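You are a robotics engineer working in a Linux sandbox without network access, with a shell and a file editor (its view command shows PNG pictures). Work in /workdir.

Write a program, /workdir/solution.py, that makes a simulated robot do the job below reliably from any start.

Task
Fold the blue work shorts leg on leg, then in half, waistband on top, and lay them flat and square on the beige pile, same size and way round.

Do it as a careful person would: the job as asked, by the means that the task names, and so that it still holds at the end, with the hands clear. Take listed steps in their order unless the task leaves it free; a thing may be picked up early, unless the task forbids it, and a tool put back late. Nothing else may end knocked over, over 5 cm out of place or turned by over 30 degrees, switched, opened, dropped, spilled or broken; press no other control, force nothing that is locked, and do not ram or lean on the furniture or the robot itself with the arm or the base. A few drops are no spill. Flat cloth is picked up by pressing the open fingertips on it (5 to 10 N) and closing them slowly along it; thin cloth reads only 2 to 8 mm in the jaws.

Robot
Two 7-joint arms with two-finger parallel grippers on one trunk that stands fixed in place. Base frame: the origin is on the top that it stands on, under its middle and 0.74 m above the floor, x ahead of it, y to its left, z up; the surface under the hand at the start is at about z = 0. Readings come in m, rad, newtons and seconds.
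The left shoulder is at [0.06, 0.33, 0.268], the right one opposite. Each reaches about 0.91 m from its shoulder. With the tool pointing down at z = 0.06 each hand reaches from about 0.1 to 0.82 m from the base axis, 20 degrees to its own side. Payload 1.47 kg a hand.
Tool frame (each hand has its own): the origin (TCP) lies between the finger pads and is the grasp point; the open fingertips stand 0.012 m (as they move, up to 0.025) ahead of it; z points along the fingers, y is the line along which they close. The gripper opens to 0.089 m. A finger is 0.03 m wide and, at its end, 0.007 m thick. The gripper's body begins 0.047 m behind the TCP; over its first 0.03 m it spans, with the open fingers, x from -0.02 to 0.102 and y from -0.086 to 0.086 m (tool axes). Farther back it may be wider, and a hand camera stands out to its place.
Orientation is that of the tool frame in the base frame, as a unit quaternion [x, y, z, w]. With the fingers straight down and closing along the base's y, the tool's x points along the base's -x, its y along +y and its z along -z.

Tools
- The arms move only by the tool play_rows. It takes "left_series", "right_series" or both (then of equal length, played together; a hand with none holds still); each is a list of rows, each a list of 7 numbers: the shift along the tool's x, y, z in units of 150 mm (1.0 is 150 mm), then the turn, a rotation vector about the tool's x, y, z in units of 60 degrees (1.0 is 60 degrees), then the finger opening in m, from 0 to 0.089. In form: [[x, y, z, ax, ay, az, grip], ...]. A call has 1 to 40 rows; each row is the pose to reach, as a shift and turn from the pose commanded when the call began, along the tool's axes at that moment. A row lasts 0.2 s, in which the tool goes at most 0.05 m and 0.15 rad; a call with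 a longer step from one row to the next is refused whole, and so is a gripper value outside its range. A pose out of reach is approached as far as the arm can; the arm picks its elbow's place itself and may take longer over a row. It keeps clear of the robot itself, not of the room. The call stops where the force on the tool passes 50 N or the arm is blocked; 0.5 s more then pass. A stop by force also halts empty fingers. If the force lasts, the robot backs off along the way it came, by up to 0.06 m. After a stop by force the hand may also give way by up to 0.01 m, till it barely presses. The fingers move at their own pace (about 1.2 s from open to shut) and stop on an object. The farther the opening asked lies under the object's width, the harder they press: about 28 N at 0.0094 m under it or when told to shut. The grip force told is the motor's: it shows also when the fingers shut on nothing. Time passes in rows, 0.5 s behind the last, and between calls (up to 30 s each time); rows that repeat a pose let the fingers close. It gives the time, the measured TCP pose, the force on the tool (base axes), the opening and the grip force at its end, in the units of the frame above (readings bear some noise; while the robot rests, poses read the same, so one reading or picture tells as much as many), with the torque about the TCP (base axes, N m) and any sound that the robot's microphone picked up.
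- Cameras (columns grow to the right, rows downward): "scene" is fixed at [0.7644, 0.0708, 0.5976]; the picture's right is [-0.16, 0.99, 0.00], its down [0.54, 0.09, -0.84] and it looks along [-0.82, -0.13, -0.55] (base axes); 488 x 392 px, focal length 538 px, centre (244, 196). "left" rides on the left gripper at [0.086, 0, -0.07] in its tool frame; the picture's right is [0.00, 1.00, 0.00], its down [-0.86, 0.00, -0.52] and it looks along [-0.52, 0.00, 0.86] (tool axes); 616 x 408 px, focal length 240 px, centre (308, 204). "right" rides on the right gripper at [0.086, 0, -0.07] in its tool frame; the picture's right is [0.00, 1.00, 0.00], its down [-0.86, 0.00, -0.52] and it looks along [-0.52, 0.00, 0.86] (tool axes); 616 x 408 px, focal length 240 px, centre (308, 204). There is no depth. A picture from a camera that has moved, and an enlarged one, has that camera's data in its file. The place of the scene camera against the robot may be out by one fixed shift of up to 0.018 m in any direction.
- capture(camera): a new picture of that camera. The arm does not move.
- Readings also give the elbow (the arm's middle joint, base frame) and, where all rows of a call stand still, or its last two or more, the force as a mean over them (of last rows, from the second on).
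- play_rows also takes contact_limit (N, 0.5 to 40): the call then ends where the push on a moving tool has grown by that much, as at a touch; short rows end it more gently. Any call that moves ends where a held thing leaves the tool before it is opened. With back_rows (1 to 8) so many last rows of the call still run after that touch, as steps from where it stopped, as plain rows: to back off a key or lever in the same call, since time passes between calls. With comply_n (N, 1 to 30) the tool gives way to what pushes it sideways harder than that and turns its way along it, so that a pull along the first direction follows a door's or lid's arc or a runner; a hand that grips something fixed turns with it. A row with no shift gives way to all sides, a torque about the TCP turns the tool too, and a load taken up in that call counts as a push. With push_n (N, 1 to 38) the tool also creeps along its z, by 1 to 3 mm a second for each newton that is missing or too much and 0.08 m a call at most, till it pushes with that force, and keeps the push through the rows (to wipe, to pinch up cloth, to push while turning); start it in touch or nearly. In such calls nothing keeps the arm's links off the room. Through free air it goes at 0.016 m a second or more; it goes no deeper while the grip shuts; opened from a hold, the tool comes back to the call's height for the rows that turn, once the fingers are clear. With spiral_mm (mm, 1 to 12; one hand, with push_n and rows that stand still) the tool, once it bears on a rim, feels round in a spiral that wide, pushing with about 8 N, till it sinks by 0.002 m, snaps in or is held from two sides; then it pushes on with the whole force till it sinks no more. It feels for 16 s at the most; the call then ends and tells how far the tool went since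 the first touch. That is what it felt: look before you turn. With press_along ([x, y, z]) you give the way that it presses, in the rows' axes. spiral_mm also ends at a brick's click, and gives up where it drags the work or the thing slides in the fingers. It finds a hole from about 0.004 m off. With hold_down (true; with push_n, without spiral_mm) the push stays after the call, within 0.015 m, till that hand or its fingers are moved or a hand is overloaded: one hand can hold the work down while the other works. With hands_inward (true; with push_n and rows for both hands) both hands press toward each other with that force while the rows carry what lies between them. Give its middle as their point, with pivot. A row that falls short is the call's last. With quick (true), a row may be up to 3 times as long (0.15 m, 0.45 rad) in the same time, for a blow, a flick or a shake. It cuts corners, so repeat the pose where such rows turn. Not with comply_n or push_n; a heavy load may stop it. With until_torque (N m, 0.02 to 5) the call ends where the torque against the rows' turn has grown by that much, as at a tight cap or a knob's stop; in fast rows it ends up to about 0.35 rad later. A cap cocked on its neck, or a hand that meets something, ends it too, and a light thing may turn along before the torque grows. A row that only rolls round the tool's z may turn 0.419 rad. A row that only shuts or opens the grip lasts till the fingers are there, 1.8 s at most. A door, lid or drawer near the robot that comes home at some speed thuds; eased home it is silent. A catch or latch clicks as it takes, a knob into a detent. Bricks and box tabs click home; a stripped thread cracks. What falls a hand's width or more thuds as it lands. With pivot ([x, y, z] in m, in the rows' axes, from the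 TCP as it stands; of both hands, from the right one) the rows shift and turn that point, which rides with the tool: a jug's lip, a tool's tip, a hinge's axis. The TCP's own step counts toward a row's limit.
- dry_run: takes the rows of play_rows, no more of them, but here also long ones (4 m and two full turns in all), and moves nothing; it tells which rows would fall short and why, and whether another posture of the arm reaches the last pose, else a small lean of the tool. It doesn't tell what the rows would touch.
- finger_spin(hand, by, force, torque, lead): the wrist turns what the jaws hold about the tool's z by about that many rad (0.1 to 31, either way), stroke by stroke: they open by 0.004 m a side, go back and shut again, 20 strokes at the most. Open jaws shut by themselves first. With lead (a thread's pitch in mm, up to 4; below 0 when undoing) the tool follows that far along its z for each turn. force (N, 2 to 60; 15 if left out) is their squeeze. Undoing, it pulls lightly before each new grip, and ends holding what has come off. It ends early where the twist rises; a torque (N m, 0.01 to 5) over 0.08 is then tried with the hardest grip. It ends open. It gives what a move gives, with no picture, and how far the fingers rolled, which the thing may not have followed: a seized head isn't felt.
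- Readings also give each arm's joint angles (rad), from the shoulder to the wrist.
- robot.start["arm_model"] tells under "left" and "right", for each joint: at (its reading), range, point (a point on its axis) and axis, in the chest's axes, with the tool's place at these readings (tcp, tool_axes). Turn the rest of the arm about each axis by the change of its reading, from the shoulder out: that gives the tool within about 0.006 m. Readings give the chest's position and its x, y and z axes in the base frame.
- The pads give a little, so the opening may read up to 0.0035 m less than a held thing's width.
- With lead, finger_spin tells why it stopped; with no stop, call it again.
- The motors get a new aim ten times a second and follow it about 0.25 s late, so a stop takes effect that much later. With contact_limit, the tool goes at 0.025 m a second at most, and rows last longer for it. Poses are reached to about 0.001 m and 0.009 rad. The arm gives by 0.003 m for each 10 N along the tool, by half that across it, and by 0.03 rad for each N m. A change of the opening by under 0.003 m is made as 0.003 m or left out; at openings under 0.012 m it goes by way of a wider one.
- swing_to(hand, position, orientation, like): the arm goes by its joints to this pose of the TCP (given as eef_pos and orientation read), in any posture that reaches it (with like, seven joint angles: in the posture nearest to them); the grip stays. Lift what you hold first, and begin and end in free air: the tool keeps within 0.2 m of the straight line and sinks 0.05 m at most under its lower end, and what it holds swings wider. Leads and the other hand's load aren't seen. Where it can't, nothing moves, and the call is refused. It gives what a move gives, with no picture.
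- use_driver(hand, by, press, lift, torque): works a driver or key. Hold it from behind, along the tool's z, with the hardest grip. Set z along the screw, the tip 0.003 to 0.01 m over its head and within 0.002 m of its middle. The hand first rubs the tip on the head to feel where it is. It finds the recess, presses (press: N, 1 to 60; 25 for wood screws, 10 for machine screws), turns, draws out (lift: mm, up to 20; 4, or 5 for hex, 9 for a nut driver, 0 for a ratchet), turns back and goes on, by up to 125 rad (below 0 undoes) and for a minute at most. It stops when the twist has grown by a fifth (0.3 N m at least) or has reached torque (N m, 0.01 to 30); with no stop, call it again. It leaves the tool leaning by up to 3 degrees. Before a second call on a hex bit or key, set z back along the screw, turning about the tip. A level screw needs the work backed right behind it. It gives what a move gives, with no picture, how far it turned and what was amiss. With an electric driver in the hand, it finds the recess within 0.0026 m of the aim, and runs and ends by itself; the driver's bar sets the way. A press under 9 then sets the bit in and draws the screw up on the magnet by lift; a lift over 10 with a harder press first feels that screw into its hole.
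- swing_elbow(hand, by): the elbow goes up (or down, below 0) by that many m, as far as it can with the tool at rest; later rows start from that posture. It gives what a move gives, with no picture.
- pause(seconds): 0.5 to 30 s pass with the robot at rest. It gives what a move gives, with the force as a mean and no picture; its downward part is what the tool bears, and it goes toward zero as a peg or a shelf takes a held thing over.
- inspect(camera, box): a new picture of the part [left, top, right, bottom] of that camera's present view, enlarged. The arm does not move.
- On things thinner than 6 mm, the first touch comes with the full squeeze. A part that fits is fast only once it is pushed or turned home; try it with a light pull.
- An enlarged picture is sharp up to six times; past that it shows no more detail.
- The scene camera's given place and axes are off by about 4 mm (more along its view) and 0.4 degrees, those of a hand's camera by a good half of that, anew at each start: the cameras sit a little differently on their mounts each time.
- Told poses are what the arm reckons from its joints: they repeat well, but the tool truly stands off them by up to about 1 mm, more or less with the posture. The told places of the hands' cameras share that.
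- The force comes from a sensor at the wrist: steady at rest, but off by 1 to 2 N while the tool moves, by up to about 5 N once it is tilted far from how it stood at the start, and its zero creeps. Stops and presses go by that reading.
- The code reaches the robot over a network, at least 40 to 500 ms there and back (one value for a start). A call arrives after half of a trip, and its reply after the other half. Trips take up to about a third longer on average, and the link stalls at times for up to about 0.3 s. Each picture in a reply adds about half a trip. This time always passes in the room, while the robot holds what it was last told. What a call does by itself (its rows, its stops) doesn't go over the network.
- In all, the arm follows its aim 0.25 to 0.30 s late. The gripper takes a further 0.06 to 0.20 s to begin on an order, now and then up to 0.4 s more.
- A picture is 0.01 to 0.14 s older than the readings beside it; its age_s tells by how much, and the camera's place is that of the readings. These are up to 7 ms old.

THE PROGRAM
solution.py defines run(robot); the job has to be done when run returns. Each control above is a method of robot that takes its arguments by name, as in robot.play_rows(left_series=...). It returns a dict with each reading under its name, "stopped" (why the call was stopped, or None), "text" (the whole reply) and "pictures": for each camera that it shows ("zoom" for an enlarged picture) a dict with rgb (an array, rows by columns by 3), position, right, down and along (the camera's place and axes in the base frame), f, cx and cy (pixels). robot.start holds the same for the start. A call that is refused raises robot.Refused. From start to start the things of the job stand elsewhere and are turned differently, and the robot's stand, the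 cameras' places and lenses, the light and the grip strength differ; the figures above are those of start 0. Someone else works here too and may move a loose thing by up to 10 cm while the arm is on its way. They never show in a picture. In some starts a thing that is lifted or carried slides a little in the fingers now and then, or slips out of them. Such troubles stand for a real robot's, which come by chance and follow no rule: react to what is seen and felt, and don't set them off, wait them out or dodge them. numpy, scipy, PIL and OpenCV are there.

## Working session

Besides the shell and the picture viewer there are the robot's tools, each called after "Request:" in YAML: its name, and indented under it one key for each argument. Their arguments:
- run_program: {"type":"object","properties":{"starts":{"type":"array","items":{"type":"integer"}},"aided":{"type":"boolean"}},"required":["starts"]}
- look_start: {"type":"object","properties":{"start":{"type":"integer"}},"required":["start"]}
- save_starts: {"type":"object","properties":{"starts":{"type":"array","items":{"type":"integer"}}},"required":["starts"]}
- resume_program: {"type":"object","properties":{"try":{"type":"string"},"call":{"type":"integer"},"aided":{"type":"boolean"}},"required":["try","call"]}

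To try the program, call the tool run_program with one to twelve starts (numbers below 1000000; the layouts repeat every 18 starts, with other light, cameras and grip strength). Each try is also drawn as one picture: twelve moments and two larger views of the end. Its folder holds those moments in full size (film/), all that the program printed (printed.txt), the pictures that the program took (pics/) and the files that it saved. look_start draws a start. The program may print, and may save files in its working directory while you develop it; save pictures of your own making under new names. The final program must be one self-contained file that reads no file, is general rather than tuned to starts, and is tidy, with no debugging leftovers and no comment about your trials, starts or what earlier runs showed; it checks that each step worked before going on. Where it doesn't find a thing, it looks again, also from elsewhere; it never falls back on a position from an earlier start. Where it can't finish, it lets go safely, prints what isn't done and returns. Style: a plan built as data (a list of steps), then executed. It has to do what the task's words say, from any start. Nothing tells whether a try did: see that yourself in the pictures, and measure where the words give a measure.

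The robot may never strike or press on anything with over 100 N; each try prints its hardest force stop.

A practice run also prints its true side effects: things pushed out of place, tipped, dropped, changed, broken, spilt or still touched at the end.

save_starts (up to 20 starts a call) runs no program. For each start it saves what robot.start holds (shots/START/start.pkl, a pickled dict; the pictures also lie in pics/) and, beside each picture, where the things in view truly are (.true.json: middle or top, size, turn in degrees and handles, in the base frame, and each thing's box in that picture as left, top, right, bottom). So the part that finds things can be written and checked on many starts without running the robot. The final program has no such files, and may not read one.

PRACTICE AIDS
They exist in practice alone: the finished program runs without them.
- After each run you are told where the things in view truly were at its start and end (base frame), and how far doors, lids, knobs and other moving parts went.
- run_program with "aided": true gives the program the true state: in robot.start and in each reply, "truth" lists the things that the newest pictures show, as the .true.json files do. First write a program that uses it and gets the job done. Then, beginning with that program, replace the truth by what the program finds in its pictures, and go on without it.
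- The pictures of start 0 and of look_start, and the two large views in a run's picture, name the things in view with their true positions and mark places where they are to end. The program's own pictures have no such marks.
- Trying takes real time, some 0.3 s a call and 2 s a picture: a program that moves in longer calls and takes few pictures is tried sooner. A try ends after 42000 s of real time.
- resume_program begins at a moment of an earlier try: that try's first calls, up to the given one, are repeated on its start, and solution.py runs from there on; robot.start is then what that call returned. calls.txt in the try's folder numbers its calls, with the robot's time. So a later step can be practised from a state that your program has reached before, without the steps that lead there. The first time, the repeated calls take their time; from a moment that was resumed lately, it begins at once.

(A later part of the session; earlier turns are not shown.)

View /tmp/m.png

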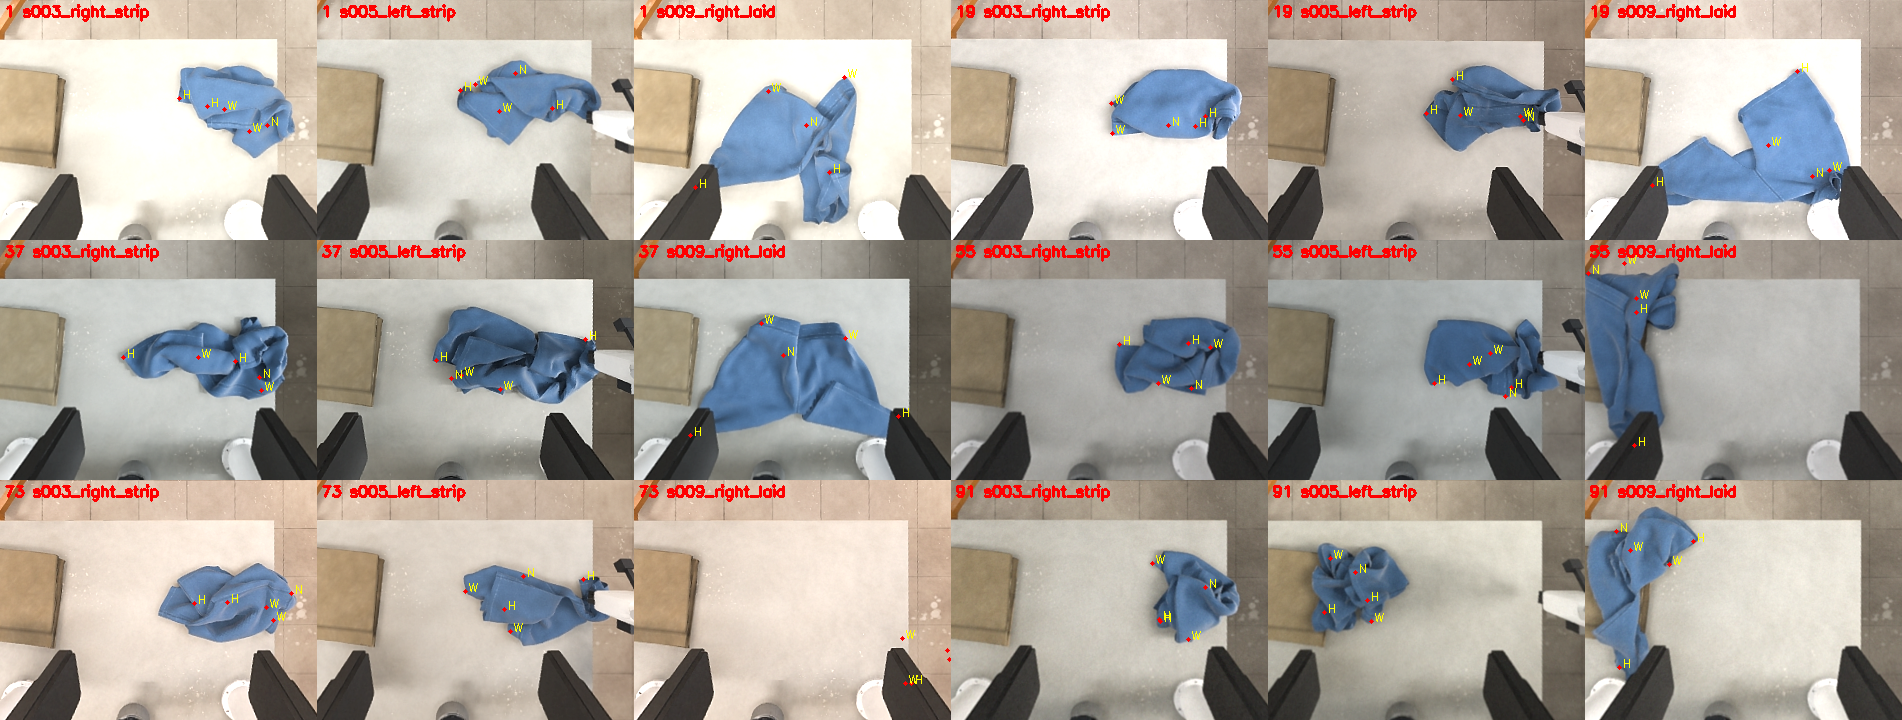

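```bash
cd /workdir; ls; ls runs; cat dev/base.py; cat dev/prim.py
```

```text
dev
pics
runs
shots
solution.py
start0
002_start1
003_start3
004_start3
005_start3
006_start0
006_start14
006_start3
007_start3
008_start0
008_start1
008_start10
008_start11
008_start14
008_start2
008_start4
008_start5
008_start6
008_start7
008_start8
008_start9
009_start1
009_start10
009_start16
009_start3
009_start4
009_start5
010_start1
010_start19
010_start37
010_start55
010_start73
010_start91
import math, time, pickle
import numpy as np
import cv2
from scipy.spatial.transform import Rotation as Rot, Slerp

HANDS = ("left", "right")
OPEN = 0.089
DOWN = np.array([[-1.0, 0, 0], [0, 1, 0], [0, 0, -1]])

def rz(a): return Rot.from_rotvec([0, 0, a]).as_matrix()
def ry(a): return Rot.from_rotvec([0, a, 0]).as_matrix()
def rx(a): return Rot.from_rotvec([a, 0, 0]).as_matrix()
def down(yaw=0.0, pitch=0.0):
    """pitch>0: fingers lean back towards the camera side (camera looks more straight down)"""
    return rz(yaw) @ ry(pitch) @ DOWN

class Chain:
    def __init__(s, start, h):
        m = start["arm_model"][h]
        s.at = np.array(m["at"]); s.range = np.array(m["range"])
        s.point = np.array(m["point"]) + start["chest position"]
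        s.axis = np.array(m["axis"]); s.axis /= np.linalg.norm(s.axis, axis=1)[:, None]
        s.tcp = np.array(m["tcp"]) + start["chest position"]
        s.tool = Rot.from_matrix(np.array(m["tool_axes"]).T).as_matrix()
        s.side = 1 if h == "left" else -1
    def fk(s, q):
        Rs = Rot.from_rotvec(s.axis * (q - s.at)[:, None]).as_matrix()
        R, t = np.eye(3), np.zeros(3)
        P, A = [], []
        for j in range(7):
            P.append(R @ s.point[j] + t); A.append(R @ s.axis[j])
            t = R @ (s.point[j] - Rs[j] @ s.point[j]) + t
            R = R @ Rs[j]
        return R @ s.tcp + t, R @ s.tool, np.array(P), np.array(A)
    def solve(s, p, R, q):
        q = np.array(q, float)
        for it in range(60):
            pe, Re, P, A = s.fk(q)
            e = np.r_[p - pe, 0.3 * Rot.from_matrix(R @ Re.T).as_rotvec()]
            J = np.r_[np.cross(A, pe - P).T, 0.3 * A.T]
            Ji = J.T @ np.linalg.inv(J @ J.T + 1e-4 * np.eye(6))
            pull = np.zeros(7); pull[2] = -q[2]
            pull += 3 * (np.clip(q, s.range[:, 0] + 0.4, s.range[:, 1] - 0.4) - q)
            dq = Ji @ e + (np.eye(7) - Ji @ J) @ pull * (0.5 if it < 45 else 0)
            q = np.clip(q + dq * min(1, 0.4 / max(abs(dq).max(), 1e-9)), s.range[:, 0] + 0.05, s.range[:, 1] - 0.05)
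            if abs(dq).max() < 2e-3 and np.linalg.norm(e) < 1e-3: break
        return q, np.linalg.norm(e)
    def posture(s, p, R):
        p = np.array(p, float)
        w = p - 0.2 * R[:, 2] - s.point[0]
        q1 = -s.side * math.atan2(w[1], w[0])
        best = None
        for q5, q6, q7 in ((0, 1.3, 0), (0, 1.3, 2), (0, 1.3, -2), (1.5, 1.2, 1.5), (1.5, 1.2, -1.5), (-1.5, 1.2, 1.5), (-1.5, 1.2, -1.5), (0, -0.8, 0), (0, -0.8, 2), (0, -0.8, -2)):
            q, e = s.solve(p, R, [q1, 0, 0, 1.6, q5, q6, q7])
            cost = 1000 * max(e - 0.002, 0) + abs(q[2]) + 0.3 * abs(q[4]) + 0.2 * abs(q[6]) + 0.5 * abs(q[0] - q1) + 0.5 * max(0.3 - q[5], 0)
            if best is None or cost < best[0]: best = (cost, q, e)
            if cost < 0.6: break
        return best[1], best[2]

class Arms:
    def __init__(s, robot):
        s.robot = robot
        s.last = robot.start
        s.cmd = {}
        s.truth = robot.start.get("truth")
        s.chain = {h: Chain(robot.start, h) for h in HANDS}
        s.grip = {}
        for h in HANDS:
            s.cmd[h] = s.pose(h)
            w = s.last[h + "_width"]
            s.grip[h] = OPEN if w > 0.08 else (0.0 if w < 0.025 else w)
    def pose(s, h):
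        return np.array(s.last[h + "_eef_pos"], float), Rot.from_quat(s.last[h + "_orientation"]).as_matrix()
    def row(s, h, p, R, g):
        p0, R0 = s.cmd[h]
        return [*map(float, R0.T @ (p - p0) / 0.15), *map(float, Rot.from_matrix(R0.T @ R).as_rotvec() / math.radians(60)), float(g)]
    def play(s, paths, **kw):
        n = max(len(v) for v in paths.values())
        paths = {h: list(v) + [v[-1]] * (n - len(v)) for h, v in paths.items()}
        for i in range(0, n, 40):
            args = {h + "_series": [s.row(h, *w) for w in v[i:i + 40]] for h, v in paths.items()}
            t0 = time.time()
            s.last = s.robot.play_rows(**args, **kw)
            for h, v in paths.items():
                p, R, g = v[i:i + 40][-1]
                s.grip[h] = g
                s.cmd[h] = (np.array(p), R)
                pm, Rm = s.pose(h)
                if s.last["stopped"] or kw.get("push_n") or np.linalg.norm(pm - p) > 0.01:
                    s.cmd[h] = (pm, Rm)
            if s.last["stopped"]:
                print("stopped:", s.last["stopped"])
                break
        return s.last
    def line(s, goals, step=0.04, turn=0.13):
        n = 1
        for h, (p, R) in goals.items():
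            p0, R0 = s.cmd[h]
            n = max(n, math.ceil(np.linalg.norm(np.array(p) - p0) / step), math.ceil(Rot.from_matrix(R0.T @ R).magnitude() / turn))
        out = {}
        for h, (p, R) in goals.items():
            p0, R0 = s.cmd[h]
            rv = Rot.from_matrix(R0.T @ R).as_rotvec()
            out[h] = [(p0 + (np.array(p) - p0) * k / n, R0 @ Rot.from_rotvec(rv * k / n).as_matrix(), s.grip[h]) for k in range(1, n + 1)]
        return out
    def swing(s, h, p, R):
        q, e = s.chain[h].posture(p, R)
        s.last = s.robot.swing_to(hand=h, position=[float(v) for v in p], orientation=[float(v) for v in Rot.from_matrix(R).as_quat()], like=[float(v) for v in q])
        s.cmd[h] = (np.array(p, float), R) if np.linalg.norm(s.pose(h)[0] - p) < 0.01 else s.pose(h)
        print("swing", h, q.round(2), round(e, 4), s.last[h + "_joint angles"], s.last["stopped"])
    def move(s, goals, step=0.04, **kw):
        return s.play(s.line(goals, step), **kw)

def project(pic, P):
    d = np.asarray(P, float) - np.array(pic["position"])
    z = d @ np.array(pic["along"])
    return np.stack([pic["cx"] + pic["f"] * (d @ np.array(pic["right"])) / z, pic["cy"] + pic["f"] * (d @ np.array(pic["down"])) / z], -1), z

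def ortho(pic, z=0.0, x=(-0.1, 0.9), y=(-0.8, 0.8), res=0.001):
    """top view: x up, y left"""
    X, Y = np.meshgrid(np.arange(x[1], x[0], -res), np.arange(y[1], y[0], -res), indexing="ij")
    uv, d = project(pic, np.stack([X, Y, np.full_like(X, z)], -1))
    uv[d < 0.02] = -99
    return cv2.remap(np.asarray(pic["rgb"]), (uv[..., 0] - .5).astype(np.float32), (uv[..., 1] - .5).astype(np.float32), cv2.INTER_LINEAR)

def save(name, rgb):
    cv2.imwrite(name, np.ascontiguousarray(rgb[..., ::-1]))

def tr(a, tag=""):
    r = a.last
    for t in a.truth or []:
        if "blue" in t["name"]:
            print(tag, "t", r["t"], "own", t["own_corners"], "neck", t["neck"], "open", t["lies_open"], "top", t["top_z"], {k: v for k, v in t.items() if k not in ("own_corners", "neck", "lies_open", "top_z", "name", "box", "corners")})
def rd(a, h, tag=""):
    r = a.last
    print(tag, h, "t", r["t"], "p", r[h + "_eef_pos"], "F", r[h + "_wrist_force"], "w", r[h + "_width"], "gf", r[h + "_grip_force"], "q", r[h + "_joint angles"], r["stopped"])
def cap(a, cam):
    r = a.robot.capture(camera=cam)
    a.truth = r.get("truth")
    return r["pictures"][cam]
def look_at(p, target, up=(0, 0, 1)):
    """tool pose R such that the camera looks at target"""
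    pass
CAM_P = np.array([0.086, 0, -0.07])
CAM_R = np.array([[0, 1, 0], [-0.856, 0, -0.517], [-0.517, 0, 0.856]]).T   # columns: right, down, along (tool axes)
def cam_pose(c, along, downv):
    """tool pose that puts the camera at c, looking along `along`, picture's down near downv"""
    al = np.array(along, float); al /= np.linalg.norm(al)
    d = np.array(downv, float); d -= al * (d @ al); d /= np.linalg.norm(d)
    Rc = np.stack([np.cross(d, al), d, al], 1)
    R = Rot.from_matrix(Rc @ CAM_R.T).as_matrix()
    return np.array(c, float) - R @ CAM_P, R
from base import *
import base, os
from scipy import ndimage as ndi
START = int(os.getcwd().split("start")[-1].split("_")[0]) if "start" in os.getcwd() else -1
SH = {"left": np.array([0.06, 0.33, 0.268]), "right": np.array([0.06, -0.33, 0.268])}
def blue(a):
    return [t for t in a.truth or [] if "blue" in t["name"]][0]
NPIC = [0]
def snap(a, cam, tag=""):
    p = cap(a, cam); NPIC[0] += 1
    n = f"s{NPIC[0]:03d}_{cam}_{tag}"
    save(n + ".png", p["rgb"]); pickle.dump(dict(p, truth=a.truth, last={k: v for k, v in a.last.items() if k not in ("pictures", "text")}), open(n + ".pkl", "wb"))
    return p
def unit(v): v = np.array(v, float); return v / np.linalg.norm(v)
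def wrap(x): return (x + math.pi) % (2 * math.pi) - math.pi
def azim(h, p): return math.atan2(p[1] - SH[h][1], p[0] - SH[h][0])
def lean(h, p):
    rho = math.hypot(p[0] - SH[h][0], p[1] - SH[h][1])
    best = None
    for t in sorted(np.radians(np.arange(-40, 100, 1.0)), key=abs):
        d = math.hypot(rho - 0.247 * math.sin(t) - 0.076 * math.cos(t), p[2] + 0.247 * math.cos(t) - 0.076 * math.sin(t) - SH[h][2])
        miss = max(0.2 - d, d - 0.61, 0)
        if best is None or miss < best[0]: best = (miss, t)
        if miss == 0: break
    return best[1]
def hold(h, p, yaw):
    az = azim(h, p)
    return np.array(p, float), rz(az) @ ry(-lean(h, p)) @ rz(-az) @ down(yaw)
def natural(h, p, close_dir):
    """yaw with the fingers closing along close_dir, nearest the middle of the wrist's range"""
    y = math.atan2(close_dir[1], close_dir[0]) - math.pi / 2
    n = azim(h, p) + math.pi
    return n + wrap(2 * (y - n)) / 2

class Hands(Arms):
    def __init__(s, robot):
        super().__init__(robot)
        s.yaw = {}
        for h in HANDS:
            p, R = s.cmd[h]
            n = azim(h, p) + math.pi
            s.yaw[h] = n + wrap(math.atan2(R[1, 1], R[0, 1]) - math.pi / 2 - n)
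    def go(s, ways, step=0.045, quick=False, **kw):
        """ways: hand -> list of (p, yaw), equal lengths"""
        paths = {h: [] for h in ways}
        cur = {h: (s.cmd[h][0], s.yaw[h], s.cmd[h][1]) for h in ways}
        for k in range(len(next(iter(ways.values())))):
            n = 1
            for h in ways:
                p, y = ways[h][k]; p0, y0, R0 = cur[h]
                n = max(n, math.ceil(np.linalg.norm(np.array(p) - p0) / step))
            while True:
                seg = {}; worst = 0
                for h in ways:
                    p, y = ways[h][k]; p = np.array(p, float); p0, y0, R0 = cur[h]
                    e0 = Rot.from_matrix(hold(h, p0, y0)[1].T @ R0).as_rotvec()
                    seg[h] = []; Rp = R0
                    for i in range(1, n + 1):
                        pi, Ri = hold(h, p0 + (p - p0) * i / n, y0 + (y - y0) * i / n)
                        Ri = Ri @ Rot.from_rotvec(e0 * (1 - i / n)).as_matrix()
                        worst = max(worst, Rot.from_matrix(Rp.T @ Ri).magnitude()); Rp = Ri
                        seg[h].append((pi, Ri, s.grip[h]))
                if worst < (0.3 if quick else 0.145): break
                n += 1
            for h in ways:
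                paths[h] += seg[h]; cur[h] = (seg[h][-1][0], ways[h][k][1], seg[h][-1][1])
        for h in ways: s.yaw[h] = cur[h][1]
        if quick: kw["quick"] = True
        return s.play(paths, **kw)
    def fly(s, ways): return s.go(ways, step=0.09, quick=True)
    def set_grip(s, g):
        s.play({h: [(*s.cmd[h], w)] for h, w in g.items()})
    def pinch(s, spots, w=0.05, force=6, z0=0.025, n=3):
        ways = {}
        for h, (xy, cd) in spots.items():
            s.grip[h] = w
            y = natural(h, xy, cd)
            ways[h] = [([*xy, 0.13], y)]
        s.fly(ways)
        s.go({h: [([*v[0][0][:2], z0], v[0][1])] for h, v in ways.items()}, step=0.04)
        s.play({h: [(*s.cmd[h], w)] * 2 + [(*s.cmd[h], g) for g in np.linspace(w, 0, n + 1)[1:]] for h in spots}, push_n=force)
        for h in spots: rd(s, h, "pinch")
    def survey(s, h, xy, tag=""):
        p, R = cam_pose([xy[0] + 0.13, xy[1], 0.6], [-0.27, 0, -1], [-1, 0, 0])
        p0 = s.cmd[h][0]
        if p0[2] < 0.15: s.fly({h: [([*p0[:2], 0.18], s.yaw[h])]})
        s.grip[h] = OPEN
        s.play(s.line({h: (p, R)}, step=0.09, turn=0.28), quick=True); s.yaw[h] = math.pi
        pic = snap(s, h, tag); tr(s, tag)
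        return pic

RES = 0.002; X1, Y1 = 0.8, 0.8
def top(pic, z=0.01): return ortho(pic, z, x=(-0.1, X1), y=(-0.8, Y1), res=RES)
def cells(m):
    i, j = np.nonzero(m); return np.c_[X1 - i * RES, Y1 - j * RES]
def blue_mask(rgb):
    f = cv2.GaussianBlur(rgb.astype(np.float32), (0, 0), 0.8)
    k = (f[..., 2] - f[..., 0]) / (f[..., 2] + f[..., 0] + 10)
    return k > 0.17
def cloth(pic, near):
    m = blue_mask(top(pic))
    m = ndi.binary_opening(m, iterations=1)
    lab, n = ndi.label(m)
    best = max(range(1, n + 1), key=lambda k: np.exp(-((cells(lab == k) - near) ** 2).sum(1) / 0.08).sum())
    return ndi.binary_fill_holes(lab == best)
def tip(m, d, inset=0.03):
    P = cells(m); s = P @ d
    t = P[s > s.max() - 0.004].mean(0)
    c = P[np.linalg.norm(P - t, axis=1) < 0.06].mean(0)
    u = unit(c - t)
    return t, u
```

```bash
cd /workdir; cat solution.py; cat dev/tops.py; cat dev/mont.py; ls runs/010_start37 runs/010_start37/*|head -80
```

```text
import sys, os
sys.path.insert(0, "/workdir/dev")
from prim import *
def run(robot):
    a = Hands(robot)
    R_, L_ = "right", "left"
    a.swing(R_, [0.38, -0.3, 0.3], down(math.pi)); a.swing(L_, [0.42, 0.25, 0.3], down(math.pi))
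    a.yaw = {L_: math.pi, R_: math.pi}
    C = np.array([0.36, -0.1])
    m = cloth(a.survey(R_, C, "heap"), C)
    k = (START // 18) % 6
    d = [None, (1, 0), (0, 1), (-1, 0), (0, -1), (0.7, 0.7)][k]
    if d is None: spot = (cells(m).mean(0), (0, 1))
    else:
        t, u = tip(m, np.array(d)); spot = (t + 0.035 * u, u)
    a.pinch({R_: spot}, z0=0.04)
    for i in range(2):
        y = a.yaw[R_]
        a.go({R_: [([*a.cmd[R_][0][:2], 0.12], y), ([0.38, -0.05, 0.55], math.pi + 0.6), ([0.38, 0.12, 0.76], math.pi + 0.9)]}, step=0.07, quick=True); rd(a, R_, "hang")
        snap(a, "scene", "hang"); tr(a, "hang")
        a.go({R_: [([0.38, -0.38, 0.2], math.pi), ([0.38, -0.40, 0.06], math.pi)]}); rd(a, R_, "laid")
        if i == 0:
            a.set_grip({R_: 0.06})
            h = R_
        else: h = L_
        m = cloth(a.survey(h, C + [0, 0.1 * i], "strip"), C)
        t, u = tip(m, np.array([0, 1.0])); print("tip", t, u)
        a.pinch({h: (t + 0.03 * u, u if k % 2 else (-u[1], u[0]))})
    a.go({R_: [([0.4, -0.37, 0.2], a.yaw[R_]), ([0.55, -0.36, 0.52], math.pi)], L_: [([0.4, 0.12, 0.2], a.yaw[L_]), ([0.55, 0.16, 0.52], math.pi)]})
    for w in np.arange(0.56, 0.76, 0.02):
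        a.go({R_: [([0.55, -0.1 - w / 2, 0.52], math.pi)], L_: [([0.55, -0.1 + w / 2, 0.52], math.pi)]})
        F = (a.last["right_wrist_force"][1] - a.last["left_wrist_force"][1]) / 2
        print("stretch", round(w, 2), a.last["right_wrist_force"], a.last["left_wrist_force"], a.last["right_width"], a.last["left_width"])
        if F > 3: break
    snap(a, "scene", "stretch"); tr(a, "stretch"); snap(a, L_); snap(a, R_)
    a.go({R_: [([0.2, -0.1 - w / 2 + 0.005, 0.08], math.pi), ([0.17, -0.1 - w / 2 + 0.005, 0.04], math.pi)], L_: [([0.2, -0.1 + w / 2, 0.08], math.pi), ([0.17, -0.1 + w / 2, 0.04], math.pi)]}); rd(a, R_); rd(a, L_)
    a.set_grip({R_: 0.05, L_: 0.05})
    a.fly({L_: [([*a.cmd[L_][0][:2], 0.15], math.pi), ([0.42, 0.3, 0.3], math.pi)]})
    a.survey(R_, C, "laid")
import sys, glob, os
sys.path.insert(0, "/workdir/dev")
from base import *
# usage: tops.py run pattern [res] [starts]: top views (one row a start) with true corners marked
res = float(sys.argv[3]) if len(sys.argv) > 3 else 0.0025
X, Y = (0.0, 0.72), eval(os.environ.get("YR", "(-0.55, 0.4)"))
rows = []
for d in sorted(glob.glob(f"/workdir/runs/{sys.argv[1]}*"), key=lambda d: int(d.split("start")[-1].split("_")[0])):
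    if len(sys.argv) > 4 and d.split("start")[-1] not in sys.argv[4].split(","): continue
    row = []
    for f in sorted(sum((glob.glob(f"{d}/s*{p}*.pkl") for p in sys.argv[2].split(",")), [])):
        p = pickle.load(open(f, "rb"))
        im = np.clip(ortho(p, 0.01, X, Y, res) * 1.3, 0, 255).astype(np.uint8)
        for t in p.get("truth") or []:
            if "blue" in t["name"]:
                for c, n in zip(t["own_corners"] + [t["neck"]], ["H", "H", "W", "W", "N"]):
                    q = (int((Y[1] - c[1]) / res), int((X[1] - c[0]) / res))
                    cv2.circle(im, q, 2, (255, 0, 0), -1); cv2.putText(im, n, (q[0] + 3, q[1]), 0, 0.4, (255, 255, 0), 1)
        cv2.putText(im, d.split("start")[-1] + " " + os.path.basename(f)[:-4], (4, 16), 0, 0.5, (255, 0, 0), 2)
        row.append(im)
    if row: rows.append(row)
cols = int(os.environ.get("COLS", 0))
if cols:
    al = sum(rows, []); rows = [al[i:i + cols] for i in range(0, len(al), cols)]
n = max(map(len, rows))
save("/tmp/m.png", np.vstack([np.hstack(r + [0 * r[0]] * (n - len(r))) for r in rows]))
import sys, glob, cv2, numpy as np, os
# usage: mont.py run_dir_glob pattern [cols] [width]
d = sorted(glob.glob(f"/workdir/runs/{sys.argv[1]}*"))[-1]
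pat = sys.argv[2] if len(sys.argv) > 2 else "pics/*.png"
fs = [f for f in sorted(glob.glob(d + "/" + pat)) if not os.path.basename(f).startswith("000_")]
cols = int(sys.argv[3]) if len(sys.argv) > 3 else 4
W = int(sys.argv[4]) if len(sys.argv) > 4 else 480
if len(sys.argv) > 5:
    a, b = sys.argv[5].split(":"); fs = fs[int(a) if a else None:int(b) if b else None]
ims = [cv2.imread(f) for f in fs]
H = int(max(W * i.shape[0] / i.shape[1] for i in ims))
M = np.zeros((H * ((len(ims) + cols - 1) // cols), W * cols, 3), np.uint8)
for k, (f, i) in enumerate(zip(fs, ims)):
    i = cv2.resize(i, (W, int(W * i.shape[0] / i.shape[1])), interpolation=cv2.INTER_AREA)
    i = np.clip(i * 1.25, 0, 255).astype(np.uint8)
    cv2.putText(i, os.path.basename(f)[:-4], (4, 16), 0, 0.55, (0, 255, 255), 2)
    M[k // cols * H:k // cols * H + i.shape[0], k % cols * W:(k % cols + 1) * W] = i
cv2.imwrite("/tmp/m.png", M); print(d, len(fs))
runs/010_start37/calls.txt
runs/010_start37/film.png
runs/010_start37/printed.txt
runs/010_start37/s001_right_heap.pkl
runs/010_start37/s001_right_heap.png
runs/010_start37/s002_scene_hang.pkl
runs/010_start37/s002_scene_hang.png
runs/010_start37/s003_right_strip.pkl
runs/010_start37/s003_right_strip.png
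runs/010_start37/s004_scene_hang.pkl
runs/010_start37/s004_scene_hang.png
runs/010_start37/s005_left_strip.pkl
runs/010_start37/s005_left_strip.png
runs/010_start37/s006_scene_stretch.pkl
runs/010_start37/s006_scene_stretch.png
runs/010_start37/s007_left_.pkl
runs/010_start37/s007_left_.png
runs/010_start37/s008_right_.pkl
runs/010_start37/s008_right_.png
runs/010_start37/s009_right_laid.pkl
runs/010_start37/s009_right_laid.png
runs/010_start37/solution.py

runs/010_start37:
calls.txt
film
film.png
pics
printed.txt
s001_right_heap.pkl
s001_right_heap.png
s002_scene_hang.pkl
s002_scene_hang.png
s003_right_strip.pkl
s003_right_strip.png
s004_scene_hang.pkl
s004_scene_hang.png
s005_left_strip.pkl
s005_left_strip.png
s006_scene_stretch.pkl
s006_scene_stretch.png
s007_left_.pkl
s007_left_.png
s008_right_.pkl
s008_right_.png
s009_right_laid.pkl
s009_right_laid.png
solution.py

runs/010_start37/film:
00_0s.png
01_8s.png
02_22s.png
03_23s.png
04_35s.png
05_47s.png
06_58s.png
07_64s.png
08_78s.png
09_83s.png
10_95s.png
11_99s.png

runs/010_start37/pics:
000_left.json
000_left.png
000_right.json
000_right.png
000_scene.json
000_scene.png
005_right.json
005_right.png
012_scene.json
012_scene.png
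019_right.json
019_right.png
025_scene.json
025_scene.png
029_left.json
029_left.png
```

View /workdir/start0/pics/000_scene.png

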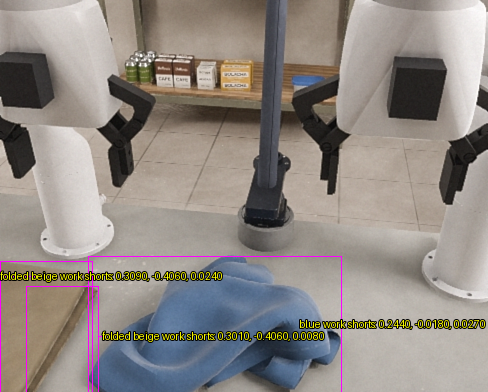

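```bash
cd /workdir; python3 dev/tops.py 010 heap,strip,laid 0.003; cp /tmp/m.png /tmp/a.png; cat shots/0/pics/000_scene.true.json | python3 -m json.tool | tr -d ' \n' | head -c 3000; echo; cat runs/010_start37/calls.txt | cut -c1-200
```

```text
{"time_s":0.0,"things":[{"name":"blueworkshorts","centre":[0.244,-0.018,0.027],"corners":[[0.086,-0.032,0.002],[0.335,-0.189,0.006],[0.39,-0.1,0.002],[0.248,0.134,0.028]],"top_z":0.085,"own_corners":[[0.284,-0.059,0.002],[0.29,0.065,0.001],[0.288,0.008,0.013],[0.333,-0.027,0.001]],"lies_open":0.24,"neck":[0.282,0.12,0.034],"box":[88,256,341,392]},{"name":"foldedbeigeworkshorts","centre":[0.309,-0.406,0.024],"size":[0.317,0.278,0.016],"yaw":-91.0,"tilt":0,"foot_top_z":[0.016,0.032],"box":[0,261,92,392]},{"name":"foldedbeigeworkshorts","centre":[0.301,-0.406,0.008],"size":[0.317,0.278,0.016],"yaw":-94.0,"tilt":0,"foot_top_z":[-0.003,0.018],"box":[26,286,98,392]}]}
1 3.8 s swing_to
2 8.1 s swing_to
3 9.9 s play_rows
4 10.4 s capture
5 12.6 s play_rows
6 14.2 s play_rows
7 18.4 s play_rows
8 22.1 s play_rows
9 22.6 s capture
10 29.2 s play_rows
11 31.1 s play_rows
12 32.5 s play_rows
13 35.2 s play_rows
14 35.6 s capture
15 37.9 s play_rows
16 39.4 s play_rows
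17 47.2 s play_rows
18 50.7 s play_rows
19 51.2 s capture
20 57.8 s play_rows
21 59.5 s play_rows
22 60.0 s capture
23 62.2 s play_rows
24 63.8 s play_rows
25 71.7 s play_rows
26 76.5 s play_rows
27 77.8 s play_rows
28 78.9 s play_rows
29 80.1 s play_rows
30 81.3 s play_rows
31 82.4 s play_rows
32 82.8 s capture
33 83.5 s capture
34 84.2 s capture
35 89.2 s play_rows
36 91.7 s play_rows
37 94.6 s play_rows
38 96.0 s play_rows
39 98.2 s play_rows
40 98.6 s capture
```

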